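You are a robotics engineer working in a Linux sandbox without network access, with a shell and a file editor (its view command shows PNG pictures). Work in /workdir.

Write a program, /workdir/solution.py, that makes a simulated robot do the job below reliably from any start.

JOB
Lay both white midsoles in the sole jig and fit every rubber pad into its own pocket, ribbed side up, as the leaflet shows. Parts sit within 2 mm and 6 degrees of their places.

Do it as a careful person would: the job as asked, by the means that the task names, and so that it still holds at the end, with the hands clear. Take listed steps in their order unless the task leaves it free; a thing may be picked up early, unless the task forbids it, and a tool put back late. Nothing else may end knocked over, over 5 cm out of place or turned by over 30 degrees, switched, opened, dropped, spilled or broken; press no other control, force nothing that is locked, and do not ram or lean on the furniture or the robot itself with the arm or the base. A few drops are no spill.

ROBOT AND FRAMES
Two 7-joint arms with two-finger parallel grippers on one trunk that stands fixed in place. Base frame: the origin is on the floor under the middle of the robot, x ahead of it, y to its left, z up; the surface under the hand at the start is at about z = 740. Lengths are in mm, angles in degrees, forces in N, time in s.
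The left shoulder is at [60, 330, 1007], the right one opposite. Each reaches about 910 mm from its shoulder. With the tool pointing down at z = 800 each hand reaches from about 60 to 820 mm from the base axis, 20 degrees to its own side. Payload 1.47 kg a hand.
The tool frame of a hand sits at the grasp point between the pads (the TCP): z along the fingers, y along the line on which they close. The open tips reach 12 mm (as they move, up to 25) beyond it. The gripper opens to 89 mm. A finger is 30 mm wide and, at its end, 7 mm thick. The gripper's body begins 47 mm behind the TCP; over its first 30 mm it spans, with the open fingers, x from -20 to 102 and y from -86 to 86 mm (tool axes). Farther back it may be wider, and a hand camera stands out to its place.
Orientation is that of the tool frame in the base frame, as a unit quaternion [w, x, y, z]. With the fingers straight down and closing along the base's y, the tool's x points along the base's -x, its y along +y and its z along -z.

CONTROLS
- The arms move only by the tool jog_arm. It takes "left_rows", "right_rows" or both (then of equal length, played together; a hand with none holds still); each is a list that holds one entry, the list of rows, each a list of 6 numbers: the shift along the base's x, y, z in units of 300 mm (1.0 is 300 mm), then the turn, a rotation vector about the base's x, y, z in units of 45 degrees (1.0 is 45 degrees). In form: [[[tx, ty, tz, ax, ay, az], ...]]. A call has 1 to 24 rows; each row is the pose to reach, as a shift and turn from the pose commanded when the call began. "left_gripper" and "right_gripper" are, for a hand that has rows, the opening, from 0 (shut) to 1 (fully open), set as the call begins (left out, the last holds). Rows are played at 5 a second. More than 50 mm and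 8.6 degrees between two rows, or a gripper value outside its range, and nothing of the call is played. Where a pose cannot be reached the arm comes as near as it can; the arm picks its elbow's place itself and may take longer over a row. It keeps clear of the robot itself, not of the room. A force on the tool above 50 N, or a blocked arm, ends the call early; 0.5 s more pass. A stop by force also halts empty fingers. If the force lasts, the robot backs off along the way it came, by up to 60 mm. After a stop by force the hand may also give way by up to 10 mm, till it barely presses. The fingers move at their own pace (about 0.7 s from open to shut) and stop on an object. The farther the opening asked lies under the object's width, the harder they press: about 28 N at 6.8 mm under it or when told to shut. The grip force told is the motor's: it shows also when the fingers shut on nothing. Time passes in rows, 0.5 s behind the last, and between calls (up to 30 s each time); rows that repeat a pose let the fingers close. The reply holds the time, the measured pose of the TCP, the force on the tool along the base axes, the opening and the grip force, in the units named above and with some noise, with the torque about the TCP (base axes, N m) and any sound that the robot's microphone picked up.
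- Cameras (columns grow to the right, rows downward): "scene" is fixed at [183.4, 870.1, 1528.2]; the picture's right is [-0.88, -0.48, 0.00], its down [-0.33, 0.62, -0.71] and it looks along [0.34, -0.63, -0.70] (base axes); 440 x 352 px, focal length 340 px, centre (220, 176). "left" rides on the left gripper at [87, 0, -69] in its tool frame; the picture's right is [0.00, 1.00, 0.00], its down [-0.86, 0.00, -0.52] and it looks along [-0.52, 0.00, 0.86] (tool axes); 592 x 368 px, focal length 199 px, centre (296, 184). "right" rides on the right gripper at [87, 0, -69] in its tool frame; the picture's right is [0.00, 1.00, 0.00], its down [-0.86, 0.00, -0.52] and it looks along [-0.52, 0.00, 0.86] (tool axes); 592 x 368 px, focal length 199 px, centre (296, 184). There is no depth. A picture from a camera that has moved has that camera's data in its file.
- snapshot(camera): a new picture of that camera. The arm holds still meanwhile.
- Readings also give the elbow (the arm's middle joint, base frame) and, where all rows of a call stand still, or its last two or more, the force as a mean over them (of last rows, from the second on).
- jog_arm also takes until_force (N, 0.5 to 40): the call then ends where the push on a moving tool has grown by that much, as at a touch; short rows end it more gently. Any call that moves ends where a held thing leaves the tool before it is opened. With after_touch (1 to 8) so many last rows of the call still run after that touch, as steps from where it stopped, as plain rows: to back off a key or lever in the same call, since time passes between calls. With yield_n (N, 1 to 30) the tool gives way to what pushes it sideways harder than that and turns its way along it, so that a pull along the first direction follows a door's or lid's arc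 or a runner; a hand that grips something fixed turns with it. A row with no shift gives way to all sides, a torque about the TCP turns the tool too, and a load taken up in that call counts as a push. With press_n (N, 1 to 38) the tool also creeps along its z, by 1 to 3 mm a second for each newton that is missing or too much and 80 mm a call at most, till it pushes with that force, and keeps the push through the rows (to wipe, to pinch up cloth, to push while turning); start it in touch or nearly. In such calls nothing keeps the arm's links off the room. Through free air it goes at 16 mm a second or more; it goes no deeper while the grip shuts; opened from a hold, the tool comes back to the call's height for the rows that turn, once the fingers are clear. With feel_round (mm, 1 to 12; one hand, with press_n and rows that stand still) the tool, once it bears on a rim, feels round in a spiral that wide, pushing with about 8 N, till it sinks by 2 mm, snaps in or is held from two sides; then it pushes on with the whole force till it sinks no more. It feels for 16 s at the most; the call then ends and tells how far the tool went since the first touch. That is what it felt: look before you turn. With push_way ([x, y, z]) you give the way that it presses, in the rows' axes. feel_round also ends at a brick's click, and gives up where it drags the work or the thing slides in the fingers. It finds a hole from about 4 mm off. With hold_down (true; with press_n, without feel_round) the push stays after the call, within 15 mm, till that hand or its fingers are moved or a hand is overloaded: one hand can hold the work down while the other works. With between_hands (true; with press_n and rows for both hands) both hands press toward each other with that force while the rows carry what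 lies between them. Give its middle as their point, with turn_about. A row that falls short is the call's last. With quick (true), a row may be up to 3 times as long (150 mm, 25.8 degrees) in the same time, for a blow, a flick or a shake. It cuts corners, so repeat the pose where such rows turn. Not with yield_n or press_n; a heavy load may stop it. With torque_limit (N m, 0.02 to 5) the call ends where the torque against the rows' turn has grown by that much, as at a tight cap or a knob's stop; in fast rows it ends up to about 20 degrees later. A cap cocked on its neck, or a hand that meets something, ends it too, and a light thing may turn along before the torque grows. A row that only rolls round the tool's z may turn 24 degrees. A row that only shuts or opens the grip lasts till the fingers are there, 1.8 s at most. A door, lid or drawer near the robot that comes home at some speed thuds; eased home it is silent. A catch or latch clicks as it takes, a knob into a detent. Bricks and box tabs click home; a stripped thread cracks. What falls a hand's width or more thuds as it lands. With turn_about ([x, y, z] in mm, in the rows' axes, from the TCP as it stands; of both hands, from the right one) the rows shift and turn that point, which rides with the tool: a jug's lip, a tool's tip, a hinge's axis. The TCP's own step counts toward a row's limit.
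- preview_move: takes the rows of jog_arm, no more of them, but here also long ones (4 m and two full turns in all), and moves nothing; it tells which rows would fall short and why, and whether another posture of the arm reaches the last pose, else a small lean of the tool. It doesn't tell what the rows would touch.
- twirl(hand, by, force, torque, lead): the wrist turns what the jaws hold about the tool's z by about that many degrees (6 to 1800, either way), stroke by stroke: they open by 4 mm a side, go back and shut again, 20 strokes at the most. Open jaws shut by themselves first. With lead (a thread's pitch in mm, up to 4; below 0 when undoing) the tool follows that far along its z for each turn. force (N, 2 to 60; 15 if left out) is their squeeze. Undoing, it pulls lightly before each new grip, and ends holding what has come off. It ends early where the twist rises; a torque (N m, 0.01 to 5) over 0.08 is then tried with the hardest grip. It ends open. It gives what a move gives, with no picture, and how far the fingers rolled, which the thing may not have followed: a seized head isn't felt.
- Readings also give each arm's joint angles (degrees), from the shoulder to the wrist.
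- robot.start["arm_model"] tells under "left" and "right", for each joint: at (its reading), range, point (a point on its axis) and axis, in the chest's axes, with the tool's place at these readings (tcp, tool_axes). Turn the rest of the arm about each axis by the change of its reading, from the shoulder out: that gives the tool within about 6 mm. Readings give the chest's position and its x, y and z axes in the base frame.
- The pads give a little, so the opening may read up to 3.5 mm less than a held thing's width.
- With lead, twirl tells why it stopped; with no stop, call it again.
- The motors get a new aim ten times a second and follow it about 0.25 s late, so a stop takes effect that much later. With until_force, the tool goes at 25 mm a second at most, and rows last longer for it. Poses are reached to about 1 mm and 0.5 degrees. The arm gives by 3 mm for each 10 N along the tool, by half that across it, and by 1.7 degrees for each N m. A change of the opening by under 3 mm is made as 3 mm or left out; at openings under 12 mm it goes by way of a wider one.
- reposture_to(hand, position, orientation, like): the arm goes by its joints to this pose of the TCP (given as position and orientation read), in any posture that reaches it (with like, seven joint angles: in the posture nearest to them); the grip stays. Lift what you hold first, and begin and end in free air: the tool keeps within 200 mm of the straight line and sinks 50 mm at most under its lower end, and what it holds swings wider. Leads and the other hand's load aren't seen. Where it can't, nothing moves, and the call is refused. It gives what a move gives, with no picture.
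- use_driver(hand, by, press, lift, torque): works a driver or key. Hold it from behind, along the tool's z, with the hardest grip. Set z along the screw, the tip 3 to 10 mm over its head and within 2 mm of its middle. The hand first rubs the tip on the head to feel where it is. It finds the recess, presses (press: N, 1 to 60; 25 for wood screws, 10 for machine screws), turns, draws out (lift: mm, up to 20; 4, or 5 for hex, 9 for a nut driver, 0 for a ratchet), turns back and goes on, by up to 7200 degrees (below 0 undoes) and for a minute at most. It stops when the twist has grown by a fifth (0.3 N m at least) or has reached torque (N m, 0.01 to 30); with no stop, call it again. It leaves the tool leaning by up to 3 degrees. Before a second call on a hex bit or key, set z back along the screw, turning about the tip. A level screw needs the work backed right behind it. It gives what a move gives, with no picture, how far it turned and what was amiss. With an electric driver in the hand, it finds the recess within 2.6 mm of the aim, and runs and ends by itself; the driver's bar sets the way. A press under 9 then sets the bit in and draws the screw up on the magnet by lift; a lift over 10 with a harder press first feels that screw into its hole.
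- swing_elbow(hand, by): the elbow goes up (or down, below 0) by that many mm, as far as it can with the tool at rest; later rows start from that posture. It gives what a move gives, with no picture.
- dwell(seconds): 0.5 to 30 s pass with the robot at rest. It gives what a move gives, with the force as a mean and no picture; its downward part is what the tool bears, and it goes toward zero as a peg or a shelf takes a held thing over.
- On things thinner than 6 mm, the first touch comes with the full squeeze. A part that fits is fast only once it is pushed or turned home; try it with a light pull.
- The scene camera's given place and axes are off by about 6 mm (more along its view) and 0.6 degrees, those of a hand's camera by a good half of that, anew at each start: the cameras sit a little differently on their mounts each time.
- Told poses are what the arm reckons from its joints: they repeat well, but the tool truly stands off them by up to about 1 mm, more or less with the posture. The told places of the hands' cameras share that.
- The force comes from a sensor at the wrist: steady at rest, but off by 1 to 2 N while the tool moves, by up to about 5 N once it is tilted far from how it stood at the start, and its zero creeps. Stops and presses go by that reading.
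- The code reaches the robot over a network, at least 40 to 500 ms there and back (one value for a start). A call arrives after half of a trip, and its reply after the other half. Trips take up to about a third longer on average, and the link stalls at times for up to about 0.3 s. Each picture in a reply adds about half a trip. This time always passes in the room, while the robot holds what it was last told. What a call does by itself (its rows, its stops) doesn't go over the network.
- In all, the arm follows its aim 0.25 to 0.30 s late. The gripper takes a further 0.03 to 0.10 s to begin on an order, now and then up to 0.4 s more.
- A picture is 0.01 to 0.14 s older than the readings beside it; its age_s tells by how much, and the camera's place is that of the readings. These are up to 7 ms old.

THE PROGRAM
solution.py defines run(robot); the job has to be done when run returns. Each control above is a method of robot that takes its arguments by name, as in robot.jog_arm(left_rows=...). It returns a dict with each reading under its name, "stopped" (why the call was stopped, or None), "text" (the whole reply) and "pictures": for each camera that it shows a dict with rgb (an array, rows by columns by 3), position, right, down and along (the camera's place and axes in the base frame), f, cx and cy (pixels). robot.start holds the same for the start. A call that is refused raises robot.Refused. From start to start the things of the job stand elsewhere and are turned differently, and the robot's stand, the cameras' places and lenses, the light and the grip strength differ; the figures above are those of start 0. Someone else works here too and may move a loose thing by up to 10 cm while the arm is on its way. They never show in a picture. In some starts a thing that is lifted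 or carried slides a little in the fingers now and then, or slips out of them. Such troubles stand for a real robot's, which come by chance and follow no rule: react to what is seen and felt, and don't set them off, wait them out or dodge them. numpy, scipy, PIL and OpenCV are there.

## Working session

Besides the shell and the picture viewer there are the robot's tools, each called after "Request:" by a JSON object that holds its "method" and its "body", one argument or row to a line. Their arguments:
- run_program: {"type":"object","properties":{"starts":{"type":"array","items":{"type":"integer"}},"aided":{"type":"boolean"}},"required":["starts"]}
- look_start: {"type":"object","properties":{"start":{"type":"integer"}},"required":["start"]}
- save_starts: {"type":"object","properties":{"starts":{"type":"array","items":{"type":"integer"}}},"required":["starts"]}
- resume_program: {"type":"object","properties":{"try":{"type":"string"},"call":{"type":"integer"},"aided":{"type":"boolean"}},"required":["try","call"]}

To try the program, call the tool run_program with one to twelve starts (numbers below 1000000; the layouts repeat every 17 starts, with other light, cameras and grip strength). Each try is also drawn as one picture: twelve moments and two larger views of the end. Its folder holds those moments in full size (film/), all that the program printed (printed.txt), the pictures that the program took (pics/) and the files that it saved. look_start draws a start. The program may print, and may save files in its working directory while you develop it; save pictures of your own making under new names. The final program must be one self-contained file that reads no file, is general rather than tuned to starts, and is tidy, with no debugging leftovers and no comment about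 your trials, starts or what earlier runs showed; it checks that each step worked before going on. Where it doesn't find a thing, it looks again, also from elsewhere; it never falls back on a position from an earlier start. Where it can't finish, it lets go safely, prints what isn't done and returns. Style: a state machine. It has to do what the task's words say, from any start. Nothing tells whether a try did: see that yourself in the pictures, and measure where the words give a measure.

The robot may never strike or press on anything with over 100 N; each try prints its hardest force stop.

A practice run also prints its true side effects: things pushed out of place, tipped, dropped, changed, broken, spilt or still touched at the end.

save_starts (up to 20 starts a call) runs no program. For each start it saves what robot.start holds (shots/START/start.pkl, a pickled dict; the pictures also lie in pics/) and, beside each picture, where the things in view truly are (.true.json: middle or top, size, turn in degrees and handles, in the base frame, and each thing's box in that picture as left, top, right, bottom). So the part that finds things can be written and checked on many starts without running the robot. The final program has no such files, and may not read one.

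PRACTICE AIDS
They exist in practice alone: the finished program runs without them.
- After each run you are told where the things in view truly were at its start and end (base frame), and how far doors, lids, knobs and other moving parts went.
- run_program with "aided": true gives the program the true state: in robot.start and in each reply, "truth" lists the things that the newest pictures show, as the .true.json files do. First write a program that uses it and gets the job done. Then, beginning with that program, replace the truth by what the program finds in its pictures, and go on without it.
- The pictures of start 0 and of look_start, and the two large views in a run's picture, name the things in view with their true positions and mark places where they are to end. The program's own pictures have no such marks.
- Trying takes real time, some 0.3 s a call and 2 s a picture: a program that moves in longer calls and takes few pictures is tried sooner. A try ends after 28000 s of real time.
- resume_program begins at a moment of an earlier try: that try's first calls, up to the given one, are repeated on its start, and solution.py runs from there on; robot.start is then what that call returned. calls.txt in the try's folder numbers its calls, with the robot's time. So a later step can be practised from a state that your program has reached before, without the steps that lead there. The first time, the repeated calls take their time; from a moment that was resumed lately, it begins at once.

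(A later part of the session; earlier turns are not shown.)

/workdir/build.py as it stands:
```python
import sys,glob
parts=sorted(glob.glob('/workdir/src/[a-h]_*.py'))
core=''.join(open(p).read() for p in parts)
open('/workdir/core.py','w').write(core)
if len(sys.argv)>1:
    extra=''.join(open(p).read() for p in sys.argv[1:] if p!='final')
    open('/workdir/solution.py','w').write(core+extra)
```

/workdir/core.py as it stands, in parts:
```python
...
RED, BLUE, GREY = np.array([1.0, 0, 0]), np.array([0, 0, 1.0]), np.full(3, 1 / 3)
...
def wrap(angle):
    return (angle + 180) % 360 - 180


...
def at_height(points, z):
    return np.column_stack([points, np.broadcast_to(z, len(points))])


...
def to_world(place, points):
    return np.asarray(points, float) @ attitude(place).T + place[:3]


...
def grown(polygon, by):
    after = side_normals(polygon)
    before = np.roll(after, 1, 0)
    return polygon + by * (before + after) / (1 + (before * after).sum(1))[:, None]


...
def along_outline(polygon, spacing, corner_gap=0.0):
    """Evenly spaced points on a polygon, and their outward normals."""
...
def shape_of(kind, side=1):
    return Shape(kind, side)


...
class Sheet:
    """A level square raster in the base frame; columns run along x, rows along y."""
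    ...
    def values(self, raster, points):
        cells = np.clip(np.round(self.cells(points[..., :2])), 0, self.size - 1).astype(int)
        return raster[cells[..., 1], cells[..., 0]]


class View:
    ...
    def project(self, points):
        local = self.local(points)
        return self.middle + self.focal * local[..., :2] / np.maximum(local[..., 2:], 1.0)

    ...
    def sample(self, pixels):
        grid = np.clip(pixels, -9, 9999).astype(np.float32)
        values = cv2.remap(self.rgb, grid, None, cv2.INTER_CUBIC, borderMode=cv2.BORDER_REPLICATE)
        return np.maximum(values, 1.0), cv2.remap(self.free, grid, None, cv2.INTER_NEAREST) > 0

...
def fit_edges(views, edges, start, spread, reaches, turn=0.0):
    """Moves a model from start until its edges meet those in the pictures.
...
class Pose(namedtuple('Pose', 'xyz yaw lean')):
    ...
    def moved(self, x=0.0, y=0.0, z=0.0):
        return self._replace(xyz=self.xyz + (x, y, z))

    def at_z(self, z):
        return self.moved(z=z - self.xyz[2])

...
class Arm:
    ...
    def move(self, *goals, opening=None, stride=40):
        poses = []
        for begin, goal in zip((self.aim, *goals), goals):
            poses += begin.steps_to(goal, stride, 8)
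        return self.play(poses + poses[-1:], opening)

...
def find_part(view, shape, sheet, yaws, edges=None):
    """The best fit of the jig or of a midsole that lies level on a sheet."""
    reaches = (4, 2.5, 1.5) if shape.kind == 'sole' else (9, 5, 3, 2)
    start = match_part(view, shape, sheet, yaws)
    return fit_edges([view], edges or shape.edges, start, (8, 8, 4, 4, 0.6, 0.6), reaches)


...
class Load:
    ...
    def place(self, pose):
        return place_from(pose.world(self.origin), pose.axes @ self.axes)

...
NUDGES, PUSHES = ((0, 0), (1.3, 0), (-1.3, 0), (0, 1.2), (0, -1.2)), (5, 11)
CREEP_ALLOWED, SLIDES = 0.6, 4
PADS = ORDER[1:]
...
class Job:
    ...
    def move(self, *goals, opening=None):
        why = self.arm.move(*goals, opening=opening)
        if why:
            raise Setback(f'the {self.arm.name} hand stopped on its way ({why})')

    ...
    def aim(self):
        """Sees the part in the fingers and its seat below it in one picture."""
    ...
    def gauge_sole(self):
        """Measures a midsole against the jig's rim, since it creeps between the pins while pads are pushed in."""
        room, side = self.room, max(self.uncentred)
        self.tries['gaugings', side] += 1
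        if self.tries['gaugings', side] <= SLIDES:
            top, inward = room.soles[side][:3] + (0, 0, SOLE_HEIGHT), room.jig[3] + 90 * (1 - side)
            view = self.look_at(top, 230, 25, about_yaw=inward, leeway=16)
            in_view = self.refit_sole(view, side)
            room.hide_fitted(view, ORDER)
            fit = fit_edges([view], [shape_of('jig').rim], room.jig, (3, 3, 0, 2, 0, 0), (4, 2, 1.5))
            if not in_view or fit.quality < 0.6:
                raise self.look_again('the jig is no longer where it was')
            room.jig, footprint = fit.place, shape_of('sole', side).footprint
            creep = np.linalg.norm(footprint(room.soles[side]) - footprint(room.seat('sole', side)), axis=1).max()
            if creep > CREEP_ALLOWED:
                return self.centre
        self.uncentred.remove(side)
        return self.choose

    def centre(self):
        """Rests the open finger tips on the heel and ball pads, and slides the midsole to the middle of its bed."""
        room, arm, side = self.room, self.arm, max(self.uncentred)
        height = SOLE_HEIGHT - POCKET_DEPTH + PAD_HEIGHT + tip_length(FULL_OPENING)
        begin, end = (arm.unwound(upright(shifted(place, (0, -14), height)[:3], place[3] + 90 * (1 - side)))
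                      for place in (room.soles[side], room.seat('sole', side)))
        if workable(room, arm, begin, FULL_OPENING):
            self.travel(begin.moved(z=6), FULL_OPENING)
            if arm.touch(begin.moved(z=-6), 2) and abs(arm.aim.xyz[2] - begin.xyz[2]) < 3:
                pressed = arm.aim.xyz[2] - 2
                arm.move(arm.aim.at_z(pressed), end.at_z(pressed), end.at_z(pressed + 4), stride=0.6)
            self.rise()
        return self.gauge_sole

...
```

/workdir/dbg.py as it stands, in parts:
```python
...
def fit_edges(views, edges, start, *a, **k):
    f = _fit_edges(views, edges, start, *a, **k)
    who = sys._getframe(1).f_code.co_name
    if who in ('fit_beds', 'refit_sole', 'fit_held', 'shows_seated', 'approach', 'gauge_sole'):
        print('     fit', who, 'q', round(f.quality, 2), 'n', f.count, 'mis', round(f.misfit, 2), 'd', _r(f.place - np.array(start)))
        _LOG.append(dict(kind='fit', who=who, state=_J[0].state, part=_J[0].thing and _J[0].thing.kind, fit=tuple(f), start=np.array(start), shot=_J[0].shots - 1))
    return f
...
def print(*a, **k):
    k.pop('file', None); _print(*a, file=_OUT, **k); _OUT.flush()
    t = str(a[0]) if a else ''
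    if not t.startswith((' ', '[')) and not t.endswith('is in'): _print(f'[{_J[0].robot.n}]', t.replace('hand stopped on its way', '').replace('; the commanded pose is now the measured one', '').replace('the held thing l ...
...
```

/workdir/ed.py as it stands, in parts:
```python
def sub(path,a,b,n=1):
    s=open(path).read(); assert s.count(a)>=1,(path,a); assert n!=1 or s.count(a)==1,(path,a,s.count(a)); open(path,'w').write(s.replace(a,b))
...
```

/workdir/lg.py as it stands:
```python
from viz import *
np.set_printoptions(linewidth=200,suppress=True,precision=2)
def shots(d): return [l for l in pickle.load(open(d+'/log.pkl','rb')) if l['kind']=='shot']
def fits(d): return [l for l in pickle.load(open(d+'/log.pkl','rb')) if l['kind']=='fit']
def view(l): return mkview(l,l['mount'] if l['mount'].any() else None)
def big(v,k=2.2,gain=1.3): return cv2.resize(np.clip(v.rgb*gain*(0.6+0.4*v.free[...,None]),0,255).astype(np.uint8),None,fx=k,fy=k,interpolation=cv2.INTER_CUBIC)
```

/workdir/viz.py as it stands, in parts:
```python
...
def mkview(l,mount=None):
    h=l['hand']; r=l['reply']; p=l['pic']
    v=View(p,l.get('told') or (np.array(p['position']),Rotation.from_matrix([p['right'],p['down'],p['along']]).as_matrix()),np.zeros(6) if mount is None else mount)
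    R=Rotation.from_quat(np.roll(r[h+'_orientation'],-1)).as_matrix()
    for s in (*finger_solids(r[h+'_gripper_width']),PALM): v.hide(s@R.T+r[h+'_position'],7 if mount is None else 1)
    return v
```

View /workdir/m1.png

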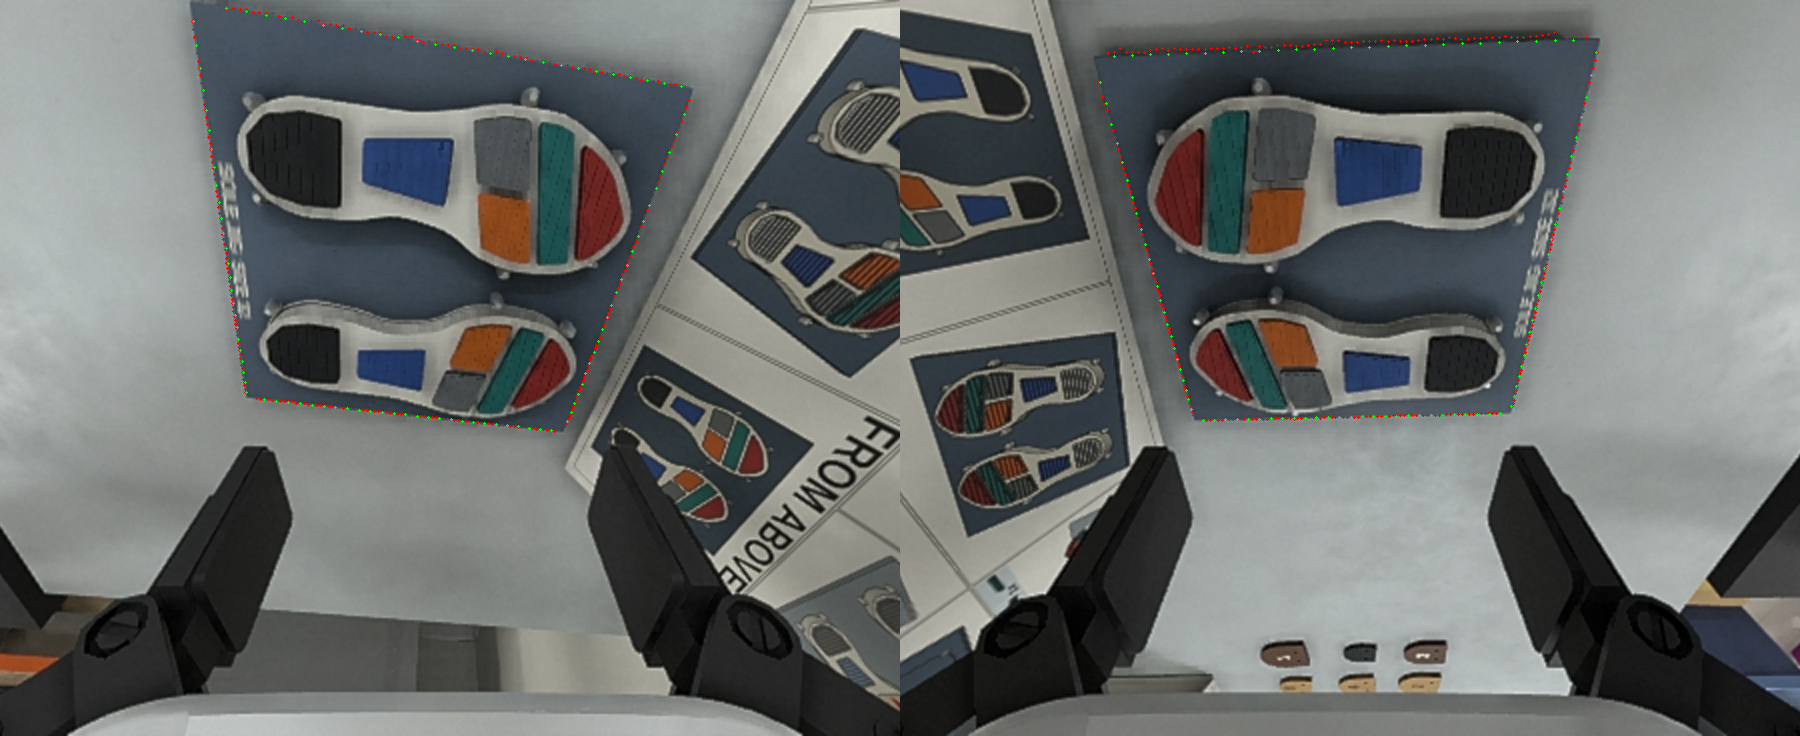

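```bash
cd /workdir && cat viz.py | head -30; cat > t67.py <<'E'
from lg import *
import glob,sys
jig=shape_of('jig'); R={}
for d in sorted(glob.glob('runs/03[3-7]_start*')):
    try: S=shots(d)
    except Exception: continue
    mounts={l['hand']:l['mount'] for l in S}
    C=[l for l in S if l['state']=='calibrate'][:8]
    for l in C[::2]:
        v=mkview(l,mounts[l['hand']])
        J=l['jig'].copy(); J[2]=S[-1]['table']
        f0=find_part(v,jig,Sheet(J,220,J[2]+12,2.5),J[3]+np.array([-4,0,4]))
        f=fit_edges([v],list(jig.lines.values()),f0.place,(2,2,0,1,0,0),(2,1.5))
        if f.quality<0.8: continue
        pts=v.project(to_world(f.place,at_height(along_outline(grown(jig.outline,25),10)[0],0)))
        c,ok=v.sample(pts[None]); tab=np.median(c[0][ok[0]],0); tab/=tab.mean()
        for name,ch in (('R',RED),('R-.5B',(RED-.5*BLUE)/tab),('R-.7B',(RED-.7*BLUE)/tab),('R-.85B',1.5*(RED-.85*BLUE)/tab),('R-B',2*(RED-BLUE)/tab)):
            g=fit_edges([v],[jig.rim._replace(channel=ch)],f.place+(0.7,-0.7,0,0.2,0,0),(2,2,0,1,0,0),(3,2,1.5))
            R.setdefault(name,[]).append(np.r_[g.place[:2]-f.place[:2],g.place[3]-f.place[3],g.quality])
for k,v in R.items():
    v=np.array(v); e=np.linalg.norm(v[:,:2],axis=1); print(k,len(v),'err pct',np.percentile(e,[50,75,90,97,100]),'yaw',np.percentile(abs(v[:,2]),[50,90,100]),'q',np.percentile(v[:,3],[0,5,50]))
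E
time python t67.py
```

```text
from core import *
import dev
def overlay(v,edges,place,reach=2.2,k=5,half=55,gain=1.5):
    c=np.round(v.project(to_world(place,[[0,0,5]]))[0]).astype(int)
    M=np.array([[k,0,-(c[0]-half)*k],[0,k,-(c[1]-half)*k]],float)
    im=cv2.warpAffine(np.clip(v.rgb*gain*(0.6+0.4*v.free[...,None]),0,255).astype(np.uint8),M,(2*half*k,2*half*k),flags=cv2.INTER_CUBIC)
    for e in edges:
        pts,pix,ac,w,*_=v.trace([e],place,reach)
        for a,b,ww in zip(v.project(to_world(place,pts)),pix,w):
            A=tuple(np.round(M@[*a,1]).astype(int).tolist());B=tuple(np.round(M@[*b,1]).astype(int).tolist())
            cv2.line(im,A,B,(255,255,0) if ww>.3 else (255,0,255),1); cv2.circle(im,A,1,(0,255,0),-1)
    return im
import pickle,glob
REC=['runs/010_start1']+sorted(glob.glob('runs/011_start*'),key=lambda s:int(s.split('start')[1]))
def load(d): return pickle.load(open(d+'/log.pkl','rb'))
def mkview(l,mount=None):
    h=l['hand']; r=l['reply']; p=l['pic']
    v=View(p,l.get('told') or (np.array(p['position']),Rotation.from_matrix([p['right'],p['down'],p['along']]).as_matrix()),np.zeros(6) if mount is None else mount)
    R=Rotation.from_quat(np.roll(r[h+'_orientation'],-1)).as_matrix()
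    for s in (*finger_solids(r[h+'_gripper_width']),PALM): v.hide(s@R.T+r[h+'_position'],7 if mount is None else 1)
    return v
R 60 err pct [0.36 0.52 0.61 0.77 0.87] yaw [0.03 0.07 0.2 ] q [0.92 0.93 1.  ]
R-.5B 60 err pct [0.38 0.5  0.6  0.68 0.8 ] yaw [0.03 0.07 0.16] q [0.92 0.95 1.  ]
R-.7B 60 err pct [0.39 0.48 0.58 0.67 0.75] yaw [0.03 0.08 0.13] q [0.92 0.94 1.  ]
R-.85B 60 err pct [0.43 0.5  0.6  0.73 0.85] yaw [0.03 0.07 0.09] q [0.88 0.92 1.  ]
R-B 60 err pct [0.55 0.71 0.88 1.19 1.35] yaw [0.03 0.08 0.34] q [0.67 0.69 0.94]
real	0m17.704s
user	0m15.776s
sys	0m1.113s
```

```bash
cd /workdir && cat > t68.py <<'E'
from lg import *
import glob,sys
jig=shape_of('jig')
for d in sorted(sum([glob.glob(f'runs/{p}*') for p in sys.argv[1:]],[])):
    S=[l for l in shots(d) if l['state']=='gauge_sole']; J=S[0]['jig']; print(d,J)
    for l in S:
        v=view(l); o=[]
        for name,ch in (('R',RED),('R-.5B',(RED-.5*BLUE)),('R-.7B',(RED-.7*BLUE)),('R-.85B',1.5*(RED-.85*BLUE))):
            g=fit_edges([v],[jig.rim._replace(channel=ch)],J,(2,2,0,1,0,0),(3,2,1.5))
            o.append(np.r_[(g.place-J)[[0,1,3]],g.quality])
        print(l['hand'],np.round(v.eye),*o)
l=S[4]; v=view(l)
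p=to_world(J,at_height(np.column_stack([np.arange(105,135,1.),np.zeros(30)]),12)); c,_=v.sample(v.project(p)[None]); print(np.column_stack([np.arange(105,135),c[0],c[0][:,0]/c[0][:,2]]))
E
time python t68.py 041
```

```text
runs/041_start117 [590.78  59.29 740.47 270.06  -0.     0.  ]
left [ 590.  139. 1000.] [-0.38  0.32 -0.06  0.98] [-0.41  0.34 -0.05  1.  ] [-0.45  0.37 -0.04  1.  ] [-0.5   0.4  -0.04  1.  ]
left [ 590.  139. 1000.] [ 0.03  0.07 -0.04  1.  ] [ 0.    0.09 -0.04  1.  ] [-0.03  0.11 -0.03  1.  ] [-0.09  0.13 -0.02  1.  ]
left [ 589.  139. 1000.] [ 0.15 -0.06 -0.02  0.99] [ 0.12 -0.03 -0.01  1.  ] [ 0.08 -0.01 -0.    1.  ] [0.01 0.02 0.   1.  ]
left [589. 140. 999.] [ 0.16  0.2  -0.04  0.99] [ 0.13  0.22 -0.04  1.  ] [ 0.09  0.24 -0.03  1.  ] [ 0.04  0.26 -0.01  1.  ]
left [ 593.  -22. 1000.] [ 0.05 -1.25  0.12  0.87] [-0.01 -0.93  0.11  0.96] [-0.07 -0.66  0.12  0.99] [-0.14 -0.34  0.09  1.  ]
left [ 592.  -21. 1001.] [-0.47 -1.7   0.14  0.9 ] [-0.52 -1.37  0.16  0.97] [-0.58 -1.15  0.14  0.98] [-0.65 -0.87  0.11  1.  ]
left [ 592.  -22. 1000.] [-0.05 -2.06  0.09  0.9 ] [-0.11 -1.77  0.08  0.95] [-0.17 -1.5   0.09  0.95] [-0.24 -1.19  0.07  1.  ]
left [ 593.  -21. 1000.] [-0.32 -1.89  0.12  0.91] [-0.38 -1.61  0.13  0.97] [-0.43 -1.38  0.12  0.98] [-0.5  -1.07  0.09  0.99]
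[[105.    38.06  45.03  51.     0.75]
 [106.    40.67  46.49  52.4    0.78]
 [107.    42.5   49.55  56.06   0.76]
 [108.    43.73  51.75  58.89   0.74]
 [109.    45.14  53.14  59.2    0.76]
 [110.    45.04  53.29  60.67   0.74]
 [111.    44.65  53.76  61.46   0.73]
 [112.    45.6   53.61  60.69   0.75]
 [113.    47.6   55.47  61.4    0.78]
 [114.    43.32  49.27  53.6    0.81]
 [115.    35.85  38.54  38.77   0.92]
 [116.    39.11  39.18  36.79   1.06]
 [117.    43.48  43.72  41.24   1.05]
 [118.    51.3   52.73  49.56   1.04]
 [119.    59.71  60.46  58.1    1.03]
 [120.    68.6   69.86  66.57   1.03]
 [121.    74.12  74.85  71.69   1.03]
 [122.    77.8   78.23  74.68   1.04]
 [123.    79.94  80.97  77.54   1.03]
 [124.    80.54  82.42  78.89   1.02]
 [125.    94.52  96.2   94.26   1.  ]
 [126.    98.76 101.65  98.86   1.  ]
 [127.    98.02  99.95  97.4    1.01]
 [128.    99.06 100.97  98.09   1.01]
 [129.    98.35 101.5   98.17   1.  ]
 [130.    99.18 101.09  99.31   1.  ]
 [131.   102.53 103.44 101.92   1.01]
 [132.   101.8  102.65 100.68   1.01]
 [133.   101.84 102.7  100.72   1.01]
 [134.   101.84 102.7  100.72   1.01]]
real	0m1.611s
user	0m1.639s
sys	0m0.096s
```

```bash
cd /workdir && cat ed.py; grep -n "^def \|^class " src/e_find.py; sed -n '/^def find_part/,/^def calibrate_mount/p' src/e_find.py; sed -n '/^def workable/,/^def /p' src/f_plan.py; sed -n '/def sight/,/^$/p' src/d_room.py
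```

```text
def sub(path,a,b,n=1):
    s=open(path).read(); assert s.count(a)>=1,(path,a); assert n!=1 or s.count(a)==1,(path,a,s.count(a)); open(path,'w').write(s.replace(a,b))
A,B,C,D,E,F,G=['src/'+n+'.py' for n in 'a_model b_vision c_arm d_room e_find f_plan g_job'.split()]
7:def find_leaflet(views, table):
31:def sheet_before(view, z, cell, half=420):
36:def match_part(view, shape, sheet, yaws):
43:def find_part(view, shape, sheet, yaws, edges=None):
50:def share_of_table(view, sheet, taken=()):
68:def colour_cells(share, kind):
83:def pad_blobs(view, sheet, taken, kinds=COLOURS):
102:def gather_pads(blobs, table):
117:def rib_direction(grooves, offsets, where=1):
127:def grooves_on(view, kind, place):
136:def identify_pad(view, kind, near):
152:class Finder:
185:class SoleFinder(Finder):
205:def sharp_edges(view):
215:def resting_poses(shape):
225:class PadFinder(Finder):
335:def pocket_filled(view, kind, side, sole):
349:def calibrate_mount(views, places, table):
def find_part(view, shape, sheet, yaws, edges=None):
    """The best fit of the jig or of a midsole that lies level on a sheet."""
    reaches = (4, 2.5, 1.5) if shape.kind == 'sole' else (9, 5, 3, 2)
    start = match_part(view, shape, sheet, yaws)
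    return fit_edges([view], edges or shape.edges, start, (8, 8, 4, 4, 0.6, 0.6), reaches)


def share_of_table(view, sheet, taken=()):
    """Each cell's colour as a share of the colour of the bare table around it, and where that is known."""
    colours, valid = view.from_above(sheet)
    bare = valid.astype(np.float32)
    for outline in taken:
        fill(bare, sheet.cells(grown(outline, 5)), 0)
    small = (sheet.size // 4,) * 2
    logs, bare = (cv2.resize(part, small, interpolation=cv2.INTER_AREA) for part in (np.log(colours), bare))
    weight = bare = (bare > 0.99).astype(np.float32)
    typical = np.median(logs[bare >= bare.max()], 0)
    for sigma in (50, 35, 22):
        sigma /= 4 * sheet.cell
        table = (blur(logs * weight[..., None], sigma) + 1e-3 * typical) / (blur(weight, sigma)[..., None] + 1e-3)
        gap = logs - table
        weight = bare * (0.01 + ((gap.mean(2) > -0.12) & (np.ptp(gap, axis=2) < 0.2))).astype(np.float32)
    return colours / np.exp(cv2.resize(table, (sheet.size,) * 2)), valid


def colour_cells(share, kind):
    """Where the colour is that of this kind of pad."""
    def split(colour):
        return np.log(colour.mean(-1)), colour / colour.mean(-1, keepdims=True)

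    (light, tint), (own_light, own_tint) = split(share), split(np.array(COLOURS[kind]))
    off = np.linalg.norm(tint - own_tint, axis=-1)
    if kind == 'outer':
        return (off < 0.1) & (np.abs(light - own_light + 0.04) < 0.28)
    if kind == 'heel':
        return (off < 0.2) & (light < own_light + 0.45)
    rival = np.min([np.linalg.norm(tint - split(np.array(other))[1], axis=-1) for other in COLOURS.values()], 0)
    return (off < 0.36) & (off <= rival) & (np.abs(light - own_light) < 0.7)


def pad_blobs(view, sheet, taken, kinds=COLOURS):
    """Patches of a pad's colour and size: (kind, xy, score)."""
    share, valid = share_of_table(view, sheet, taken)
    share = blur(share, 1.8 / sheet.cell)
    bare = (np.abs(np.log(share)).max(2) < 0.33) & valid
    blobs = []
    for kind in kinds:
        cells = cv2.morphologyEx((colour_cells(share, kind) & valid).astype(np.uint8), cv2.MORPH_OPEN, np.ones((4, 4)))
        count, labels, stats, middles = cv2.connectedComponentsWithStats(cells)
        area = cv2.contourArea(shape_of(kind).outline.astype(np.float32)) / sheet.cell ** 2
        for label in range(1, count):
            size = np.log(stats[label, cv2.CC_STAT_AREA] / area) - 0.1
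            if abs(size) < 0.9:
                away = cv2.distanceTransform((labels != label).astype(np.uint8), cv2.DIST_L2, 3) * sheet.cell
                alone = bare[(away > 7) & (away < 14)].mean()
                blobs.append((kind, sheet.xy(*middles[label]), np.exp(-size ** 2) * (0.2 + 0.8 * alone ** 2)))
    return blobs


def gather_pads(blobs, table):
    """Joins the sightings from several views. What truly lies on the table is seen at one spot from everywhere."""
    things = []
    for kind, xy, score in sorted(blobs, key=lambda blob: -blob[2]):
        same = [thing for thing in things if thing.kind == kind and np.linalg.norm(thing.place[:2] - xy) < 22]
        if same:
            gap = xy - same[0].place[:2]
            score *= np.exp(-(gap @ gap) / 20 ** 2)
            same[0].place[:2] += gap * score / (same[0].score + score)
            same[0].score += score
        else:
            things.append(Thing(kind, flat_place(xy, table, 0), score=score))
    return things


def rib_direction(grooves, offsets, where=1):
    """The yaw (up to half a turn) of the ribs around the middle of a sheet, and how strongly they show."""
    window = where * np.exp(-(offsets ** 2).sum(2) / (2 * 9.0 ** 2))
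    shade = ((grooves - np.average(grooves, weights=window)) * window / window.sum()).ravel()
    yaws = np.arange(0.0, 180, 2)
    phases = offsets.reshape(-1, 2) @ np.array([heading(yaw + 90) for yaw in yaws]).T / GROOVE_PITCH
    strength = np.abs(shade @ np.exp(2j * np.pi * phases))
    return yaws[strength.argmax()], strength.max()


def grooves_on(view, kind, place):
    """The thin dark lines on top of a pad that lies level about there: a sheet, their depth, and where it is valid."""
    sheet = Sheet(place, shape_of(kind).radius + 12, place[2] + PAD_HEIGHT, 0.7)
    colours, valid = view.from_above(sheet)
    image = blur(np.log(colours @ shape_of(kind).vivid), 0.7).astype(np.float32)
    filled = cv2.morphologyEx(image, cv2.MORPH_CLOSE, cv2.getStructuringElement(cv2.MORPH_ELLIPSE, (7, 7)))
    return sheet, valid * (image - filled), valid


def identify_pad(view, kind, near):
    """Which of the pair lies there, and how: the readings (side, fit), the best first, and how its ribs show."""
    sheet, grooves, valid = grooves_on(view, kind, near)
    yaw, ribs = rib_direction(grooves, sheet.points()[..., :2] - near[:2])
    readings = []
    for side in SIDES if kind not in ALIKE else (1,):
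        shape = shape_of(kind, side)
        for _, place in match(grooves, valid, shape, sheet, (yaw, yaw - 180), 3.0):
            by_outline = fit_edges([view], [shape.rim], np.r_[near[:2], place[2:]], (6, 6, 0, 1, 0, 0), (8, 5, 3)).place
            shifts = ((0, 0), (-2, 0), (2, 0), (0, -GROOVE_PITCH), (0, GROOVE_PITCH))
            fits = [fit_edges([view], [shape.rim, shape.ribs], start, (3, 3, 0, 4, 0, 0), (2, 1.5, 1))
                    for start in (by_outline, *(shifted(place, shift, 0) for shift in shifts))]
            readings.append((side, min(fits, key=lambda fit: fit.misfit)))
    return sorted(readings, key=lambda reading: reading[1].misfit), ribs


class Finder:
    """Finds a part that is astray, in pictures taken from several sides of where it is believed to be."""

    def __init__(self, room, thing):
        self.room, self.thing, self.views = room, thing, []
        self.sheet = Sheet(thing.place, 150, room.table, 1.5)
        self.relief = room.relief(self.sheet, thing)
        self.near = np.r_[thing.place[:2], self.sheet.values(self.relief, thing.place[None])[0] + 8]

    def add(self, view):
        room, thing = self.room, self.thing
        room.hide_fitted(view, [thing.kind])
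        for other in (*room.loose, *room.lookalikes):
            if other.kind == thing.kind and other is not thing:
                view.hide(other.solid)
        if room.leaflet is not None:
            view.hide(room.leaflet_solid())
        self.views.append(view)

    def lies_level(self):
        """Whether the part lies flat on the bare table, either way up; its place is then set exactly so."""
        thing, shape, table = self.thing, self.thing.shape, self.room.table
        middle = shape.middle(thing.place)
        outline = at_height(along_outline(grown(shape.outline, -1), 3)[0], shape.height / 2)
        level = (abs(attitude(thing.place)[2, 2]) > 0.75 and middle[2] < table + shape.height / 2 + 4
                 and self.sheet.values(self.relief, to_world(thing.place, outline)).max() < table + 1)
        if level:
            if tilt_of(thing.place) > 90:
                thing.read_as_overturned()
            thing.place = flat_place(middle, table, thing.place[3])
        return level


class SoleFinder(Finder):
    height = 210

    def right_side_up(self):
        return tilt_of(self.thing.place) < 45

    def find(self):
        thing = self.thing
        starts = [match_part(view, thing.shape, Sheet(self.near, 240, self.room.table + top, 2.5), range(0, 360, 5))
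                  for view in self.views for top in (20, 32, 44)]
        for _ in range(3):
            fit = max((fit_edges(self.views, thing.shape.edges, start, (8, 8, 8, 4, 8, 8), (10, 7, 5, 3, 2, 1.5))
                       for start in starts), key=lambda fit: fit.quality * min(fit.count, 500))
            starts = [fit.place + (0, 0, 0, 0, 0, roll) for roll in (0, -12, 12)]
        if fit.quality > 0.5:
            thing.place = fit.place
            thing.astray = not self.lies_level()
        return fit.quality > 0.5


def sharp_edges(view):
    """For each pixel, how much of a sharp edge it is (0 to 1), as a vector across it. A shadow's edge is soft."""
    logs = np.log(view.rgb + 8)
    fine, coarse = (np.stack(np.gradient(blur(logs, sigma), axis=(1, 0)), 3) for sigma in (0.9, 2.6))
    size = np.linalg.norm(fine, axis=3, keepdims=True) + 1e-6
    strength = np.clip((size - np.linalg.norm(coarse, axis=3, keepdims=True)) / 0.04, 0, 1)
    clearest = strength.argmax(2)[:, :, None]
    return np.take_along_axis(fine * strength / size, clearest, 2)[:, :, 0] * view.free[..., None]


def resting_poses(shape):
    """The ways in which a pad can rest on a level top, on a face or on edge: (axes, height of its middle)."""
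    poses = [(np.diag([way, 1.0, way]), shape.height / 2) for way in (1, -1)]
    hull = hull_of(shape.outline)
    for corner, after, normal in zip(hull, np.roll(hull, -1, 0), side_normals(hull)):
        if np.linalg.norm(after - corner) > 6:
            poses.append((rotation((90, 0, 0)) @ rotation((0, 0, -90 - bearing(normal))), corner @ normal))
    return poses


class PadFinder(Finder):
    height = 150

    def __init__(self, room, thing):
        super().__init__(room, thing)
        self.shape, self.random = shape_of(thing.kind), np.random.default_rng(0)
        self.sheet.z = blur(self.relief, 4) + 8
        self.floor = cv2.erode(self.relief, np.ones((3, 3))) - 0.5
        self.patches, self.row_sums, self.edges = [], [], []

    def add(self, view):
        """Takes in a picture, and moves `near` to where a patch of the pad's colour shows best in all so far."""
        super().add(view)
        likeness, points = self.likeness(view), self.sheet.points()
        self.patches.append(cv2.remap(likeness, view.project(points).astype(np.float32), None, cv2.INTER_LINEAR))
        mean = np.mean(self.patches, 0)
        _, most, _, (column, row) = cv2.minMaxLoc(blur(mean, 4) - 0.5 * (blur(mean, 16) + 1))
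        if most > -0.2:
            self.near = points[row, column]
        sums = np.cumsum(likeness, 1)
        self.row_sums.append(sums - sums[:, [int(np.clip(view.project(self.near)[0], 0, sums.shape[1] - 1))]])
        self.edges.append(sharp_edges(view))

    def likeness(self, view):
        """For each pixel: 1 where it has the pad's colour, -1 where not, 0 where that cannot be told."""
        kind, (colours, valid) = self.thing.kind, view.from_above(self.sheet, 75)
        table = np.percentile(colours[valid & (self.relief < self.room.table + 1)], 65, axis=0)
        share = blur(view.rgb + 1, 0.8) / table
        cells, shaded = colour_cells(share, kind), np.zeros(view.free.shape, bool)
        if kind == 'outer':
            off = [np.ptp(np.log(share / colour), axis=2) for colour in (COLOURS[kind], PLATE_COLOUR, SOLE_COLOUR)]
            grey = (np.argmin(off, 0) == 0) & (off[0] < 0.25)
            cells, shaded = grey & (np.abs(share.mean(2) - 0.5) < 0.17), grey & (share.mean(2) < 0.5)
        cells = cv2.morphologyEx(cells.astype(np.float32), cv2.MORPH_OPEN, np.ones((3, 3)))
        return np.clip(6 * (blur(cells, 1.2) - 0.2), shaded - np.float32(1), 1) * view.free

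    def rate(self, middles, axes):
        """Rates many poses at once by the colour within their silhouettes and the edges along them, less a fine for
        sinking into things. Also tells how well the worse of colour and edges bears each pose out (0 to 1)."""
        rim, normals = along_outline(self.shape.outline, 3)
        around, up = middles[:, None] + rim @ axes[:, :, :2].transpose(0, 2, 1), axes[:, None, :, 2] * PAD_HEIGHT
        area = inside = length = along = 0
        for view, sums, edges in zip(self.views, self.row_sums, self.edges):
            eyes = np.einsum('nj,njk->nk', view.eye - middles, axes)
            facing = eyes[:, :2] @ normals.T > (rim * normals).sum(1)
            corners = view.project(around + np.where(facing == (eyes[:, 2:] > 0), -0.47, 0.47)[..., None] * up)
            steps = np.roll(corners, -1, 1) - corners
            pixels = (corners + steps / 2).astype(np.float32)
            right, down = np.moveaxis(steps, 2, 0) * np.sign((pixels[..., 0] * steps[..., 1]).sum(1, keepdims=True))
            across = cv2.remap(edges, pixels, None, cv2.INTER_LINEAR)
            area += (pixels[..., 0] * down).sum(1)
            inside += (cv2.remap(sums, pixels - np.float32((0.5, 0)), None, cv2.INTER_LINEAR) * down).sum(1)
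            length += np.hypot(right, down).sum(1)
            along += np.abs(across[..., 0] * down - across[..., 1] * right).sum(1)
        skin = np.hstack([around - up / 2, around + up / 2, (around + middles[:, None] - up)[:, ::2] / 2])
        sunk = np.clip(self.sheet.values(self.floor, skin) - skin[..., 2], 0, 5).mean(1)
        return inside + 8 * along - 0.7 * sunk * area, np.minimum((1 + inside / area) / 2, along / length)

    def improve(self, middles, axes, freedom, kept, worth=1.0):
        """Takes the best of many poses and improves them by ever smaller random steps: (score, quality, place)."""
        brood, best = 30, np.argsort(-self.rate(middles, axes)[0])[:kept]
        for step in np.geomspace(3, 0.3, 30):
            noise = self.random.normal(size=(kept * brood, 6)) * step * freedom
            noise[::brood] = 0
            middles = np.repeat(middles[best], brood, 0) + noise[:, :3]
            axes = Rotation.from_rotvec(4 * noise[:, 3:], degrees=True).as_matrix() @ np.repeat(axes[best], brood, 0)
            score, quality = self.rate(middles, axes)
            best = score.reshape(kept, brood).argmax(1) + brood * np.arange(kept)
        top = score.argmax()
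        return worth * score[top], quality[top], self.shape.place_around(middles[top], axes[top])

    def fit(self):
        """How well the pad is found, and its place. Poses in which it rests on the table are preferred."""
        count, rests, spread = 4000, resting_poses(self.shape), self.shape.radius / 4
        middles = self.near + self.random.normal(size=(count, 3)) * (spread, spread, 6)
        yaws = Rotation.from_rotvec(self.random.uniform(0, 2 * np.pi, (count, 1)) * (0, 0, 1)).as_matrix()
        tilts = self.random.normal(size=(count, 3)) * (1, 1, 0) * self.random.choice((0.1, 0.4, 1.0), (count, 1))
        spots, level = middles[::4, :2], (1, 1, 0, 0, 0, 1)
        fits = [self.improve(at_height(spots, self.room.table + height), yaws[::4] @ axes, level, 5)
                for axes, height in rests]
        fits += [self.improve(middles, Rotation.from_rotvec(tilts).as_matrix() @ yaws @ axes, 1, 24, worth=0.9)
                 for axes, _ in rests[:2]]
        return max(fits, key=lambda fit: fit[0])[1:]

    def right_side_up(self):
        """Whether ribs show on the upper face of the pad, which lies about level."""
        thing, strengths = self.thing, []
        for view in self.views:
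            sheet, grooves, _ = grooves_on(view, thing.kind, thing.place)
            face = np.zeros(grooves.shape, np.uint8)
            fill(face, sheet.cells(thing.shape.footprint(thing.place)), 1)
            face = cv2.erode(face, np.ones((9, 9)))
            strengths.append(rib_direction(grooves, sheet.points()[..., :2] - thing.place[:2], face)[1])
        return max(strengths) > RIBS_SHOW / 2

    def find(self):
        thing, (quality, place) = self.thing, self.fit()
        if quality < 0.52:
            return False
        believed, thing.place, thing.side = attitude(thing.place)[:, 2], place, self.shape.side
        if not self.lies_level():
            if attitude(place)[:, 2] @ believed < 0:
                thing.read_as_overturned()
        elif self.right_side_up():
            thing.astray = False
        else:
            thing.read_as_overturned()
        return True


def pocket_filled(view, kind, side, sole):
    """Whether a pocket shows its pad's colour rather than its own."""
    def colour(place, points):
        colours, valid = view.sample(view.project(to_world(place, points))[None])
        return np.log(np.median(colours[valid] if valid.any() else colours[0], 0))

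    pad = shape_of(kind, side)
    inside = colour(sole, at_height(pad.seat + 0.6 * along_outline(pad.outline, 2)[0], SOLE_HEIGHT + 3))
    white = colour(sole, at_height(along_outline(grown(shape_of('sole', side).outline, -2.3), 3)[0], SOLE_HEIGHT))
    share = inside - white + np.log(SOLE_COLOUR)
    own, empty = (np.ptp(gap) + 0.15 * abs(gap.mean()) for gap in share - np.log([COLOURS[kind], POCKET_COLOUR]))
    return own < empty


def calibrate_mount(views, places, table):
def workable(room, arm, pose, opening, load=NO_LOAD, spare=0.0):
    """Whether the hand can take this pose, and come straight down to it."""
    return all(min(arm.slack(at)) >= spare and room.clear(at, opening, load)
               for at in (pose, room.lifted(pose, opening, load)))


def putting_pose(room, arm, load, place, opening, spare=0.0):
    def sight(self, arm, target, height, ahead, yaws=None):
        """The pose from which the hand's camera has the target best in view, and what speaks against it."""
        out = heading(arm.outward(target))
        if yaws is None:
            yaws = arm.outward(target) + arm.side * np.arange(30, 331, 30)
        best = None, np.inf
        for lean, back, yaw in product((0, 16, 32, 44), (0, 30, 60, 100, 150), yaws):
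            cost = back + 1.2 * lean + 0.06 * abs(yaw - arm.aim.yaw)
            if cost >= best[1]:
                continue
            pose = Pose(np.zeros(3), yaw, lean * out)
            eye = target + np.r_[-ahead * heading(yaw) - back * out, height]
            pose = self.lifted(pose.moved(*(eye - pose.world(arm.eye))), FULL_OPENING / 2)
            right, down, along = arm.lens @ ((target - pose.world(arm.eye)) @ pose.axes)
            in_view = (abs(right) < 0.9 * along and -0.72 * along < down < 0.15 * along
                       and self.leaflet_gap(np.linspace(pose.world(arm.eye), target, 12)) > 4)
            if in_view and arm.reaches(pose) and self.clear(pose, FULL_OPENING, margin=14):
                best = pose, cost
        return best
```

```bash
cd /workdir && cat > e1.py <<'E'
from ed import *
sub(E,'''def calibrate_mount(views, places, table):''','''def fit_jig_rim(view, near):
    """The jig's place by its rim, seen from above in a colour in which the table and shadows on it look alike."""
    jig = shape_of('jig')
    around = to_world(near, at_height(along_outline(grown(jig.outline, 20), 10)[0], 0))
    table = np.median(view.sample(view.project(around)[None])[0][0], 0)
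    rim = jig.rim._replace(channel=2 * table.mean() * (RED - 0.95 * BLUE) / table)
    return fit_edges([view], [rim], near, (3, 3, 0, 2, 0, 0), (4, 2, 1.5))


def calibrate_mount(views, places, table):''')
sub(G,"fit = fit_edges([view], [shape_of('jig').rim], room.jig, (3, 3, 0, 2, 0, 0), (4, 2, 1.5))","fit = fit_jig_rim(view, room.jig)")
sub(G,"CREEP_ALLOWED, SLIDES = 0.6, 4","CREEP_ALLOWED, SLIDES = 0.75, 4")
sub(G,'''                pressed = arm.aim.xyz[2] - 2
                arm.move(arm.aim.at_z(pressed), end.at_z(pressed), end.at_z(pressed + 4), stride=0.6)
''','''                pressed = arm.aim.moved(z=-2)
                slid = pressed.moved(*(end.xyz - begin.xyz)[:2])._replace(yaw=pressed.yaw + wrap(end.yaw - begin.yaw))
                arm.move(pressed, slid, slid.moved(z=4), stride=0.6)
''')
sub('dbg.py',"'approach', 'gauge_sole')","'approach', 'fit_jig_rim')")
E
python e1.py && python build.py dbg.py && cat > t68.py <<'E'
from lg import *
import glob,sys
for d in sorted(sum([glob.glob(f'runs/{p}*') for p in sys.argv[1:]],[])):
    S=[l for l in shots(d) if l['state']=='gauge_sole']; J=S[0]['jig']; print(d,J)
    for l in S:
        g=fit_jig_rim(view(l),J); print(l['hand'],np.round(view(l).eye),np.r_[(g.place-J)[[0,1,3]],g.quality,g.misfit])
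E
python t68.py 041; python res.py 037_start117 547 "j.uncentred={1,-1}"
```

```text
runs/041_start117 [590.78  59.29 740.47 270.06  -0.     0.  ]
left [ 590.  139. 1000.] [-0.59  0.43 -0.04  1.    0.02]
left [ 590.  139. 1000.] [-0.15  0.16 -0.01  1.    0.02]
left [ 589.  139. 1000.] [-0.07  0.05  0.01  1.    0.03]
left [589. 140. 999.] [-0.04  0.29 -0.    1.    0.02]
left [ 593.  -22. 1000.] [-0.21 -0.18  0.06  1.    0.03]
left [ 592.  -21. 1001.] [-0.71 -0.7   0.08  0.99  0.03]
left [ 592.  -22. 1000.] [-0.31 -1.03  0.04  1.    0.02]
left [ 593.  -21. 1000.] [-0.58 -0.89  0.07  1.    0.03]
```

Request:
{"method": "resume_program", "body": {
  "try": "037_start117",
  "call": 547,
  "aided": true
}}

```text
start 117: the program ran to its end; ended at 1368 s after 34 calls; force stops 0; side effects: none; picture: runs/042_start117/film.png
truly, at the start (base frame, mm): sole jig middle [590.0, 60.0, 753.0], turned -90.0 degrees; midsole middle [557.0, 248.0, 749.0], turned -95.0 degrees; heel pad middle [648.0, 354.0, 745.0], turned 38.0 degrees; arch plate middle [342.0, 341.0, 745.0], turned 69.0 degrees; inner ball pad middle [599.0, -240.0, 745.0], turned -62.0 degrees; outer ball pad middle [665.0, 456.0, 745.0], turned 64.0 degrees; flex pad middle [649.0, -315.0, 745.0], turned 14.0 degrees; toe pad middle [514.0, 357.0, 745.0], turned 40.0 degrees; midsole middle [598.0, -136.0, 749.0], turned -82.0 degrees; heel pad middle [805.0, -278.0, 745.0], turned -45.0 degrees; arch plate middle [503.0, -228.0, 745.0], turned -75.0 degrees; inner ball pad middle [720.0, 392.0, 745.0], turned -152.0 degrees; outer ball pad middle [459.0, -326.0, 745.0], turned 24.0 degrees; flex pad middle [540.0, 438.0, 745.0], turned 91.0 degrees; toe pad middle [358.0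, -15.0, 745.0], turned -8.0 degrees; leaflet middle [840.0, 104.0, 873.0], turned -94.0 degrees
truly, at the end (base frame, mm): sole jig middle [590.0, 60.0, 753.0], turned -90.0 degrees; midsole middle [592.0, 114.0, 761.0], turned -90.0 degrees; heel pad middle [516.0, 116.0, 770.0], turned -90.0 degrees; arch plate middle [573.0, 120.0, 770.0], turned -90.0 degrees; inner ball pad middle [630.0, 97.0, 770.0], turned -90.0 degrees; outer ball pad middle [621.0, 133.0, 770.0], turned -90.0 degrees; flex pad middle [653.0, 115.0, 770.0], turned -90.0 degrees; toe pad middle [677.0, 114.0, 770.0], turned -90.0 degrees; midsole middle [592.0, 5.0, 761.0], turned -90.0 degrees; heel pad middle [516.0, 3.0, 770.0], turned -90.0 degrees; arch plate middle [573.0, 0.0, 770.0], turned -90.0 degrees; inner ball pad middle [629.0, 22.0, 770.0], turned -90.0 degrees; outer ball pad middle [620.0, -14.0, 770.0], turned -89.0 degrees; flex pad middle [653.0, 5.0, 770.0], turned -90.0 degrees; toe pad middle [676.0, 6.0, 770.0], turned -89.0 degrees
[34] All parts are in their places.
```

```bash
cd /workdir && d=$(ls -d runs/* | tail -1); grep -B0 -E "CREEP|fit_jig_rim|touch" $d/full.txt | cut -c1-160; python t56.py ${d:5:3} | head -1| cut -c1-200
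```

```text
     fit fit_jig_rim q 1.0 n 284 mis 0.02 d [-0.3, 0.1, 0.0, -0.0, 0.0, -0.0]
[4 t=1296] centre CREEP [(1, [0.28, 1.25, -0.15]), (-1, [1.89, 1.26, 0.74])]left[0.0, 0.0]
--
     touch [579.8, 113.5, 788.0] f [-0.1, 0.0, 0.1] w 88.9 
--
     fit fit_jig_rim q 1.0 n 288 mis 0.02 d [0.1, -0.2, 0.0, 0.1, 0.0, -0.0]
[10 t=1309] choose CREEP [(1, [0.18, 0.26, -0.02]), (-1, [1.71, 1.05, 0.64])]left[0.0, 0.0]
--
     fit fit_jig_rim q 1.0 n 294 mis 0.02 d [-0.3, -0.0, -0.0, -0.1, -0.0, 0.0]
[13 t=1318] centre CREEP [(1, [0.15, 0.41, 0.1]), (-1, [0.79, 1.28, 0.63])]left[0.0, 0.0]
     touch [579.2, 4.2, 787.6] f [-0.3, -0.2, 0.0] w 88.9 
--
     fit fit_jig_rim q 1.0 n 287 mis 0.03 d [-0.1, -0.7, 0.0, 0.1, -0.0, -0.0]
[19 t=1331] centre CREEP [(1, [-0.59, 0.56, 0.03]), (-1, [0.31, 0.65, 0.48])]left[0.0, 0.0]
     touch [578.7, 2.9, 787.8] f [0.4, -0.1, 0.0] w 88.9 
--
     fit fit_jig_rim q 1.0 n 300 mis 0.02 d [0.3, 0.2, 0.0, 0.0, 0.0, 0.0]
[25 t=1344] choose CREEP [(1, [-0.36, 0.29, 0.02]), (-1, [0.2, 0.33, -0.03])]left[0.0, 0.0]
042_start117 12 [[0.2, 0.4, 0.0], [-0.8, 0.4, -0.0]]
```

```bash
cd /workdir && python build.py dbg.py
```

```text
(no output)
```

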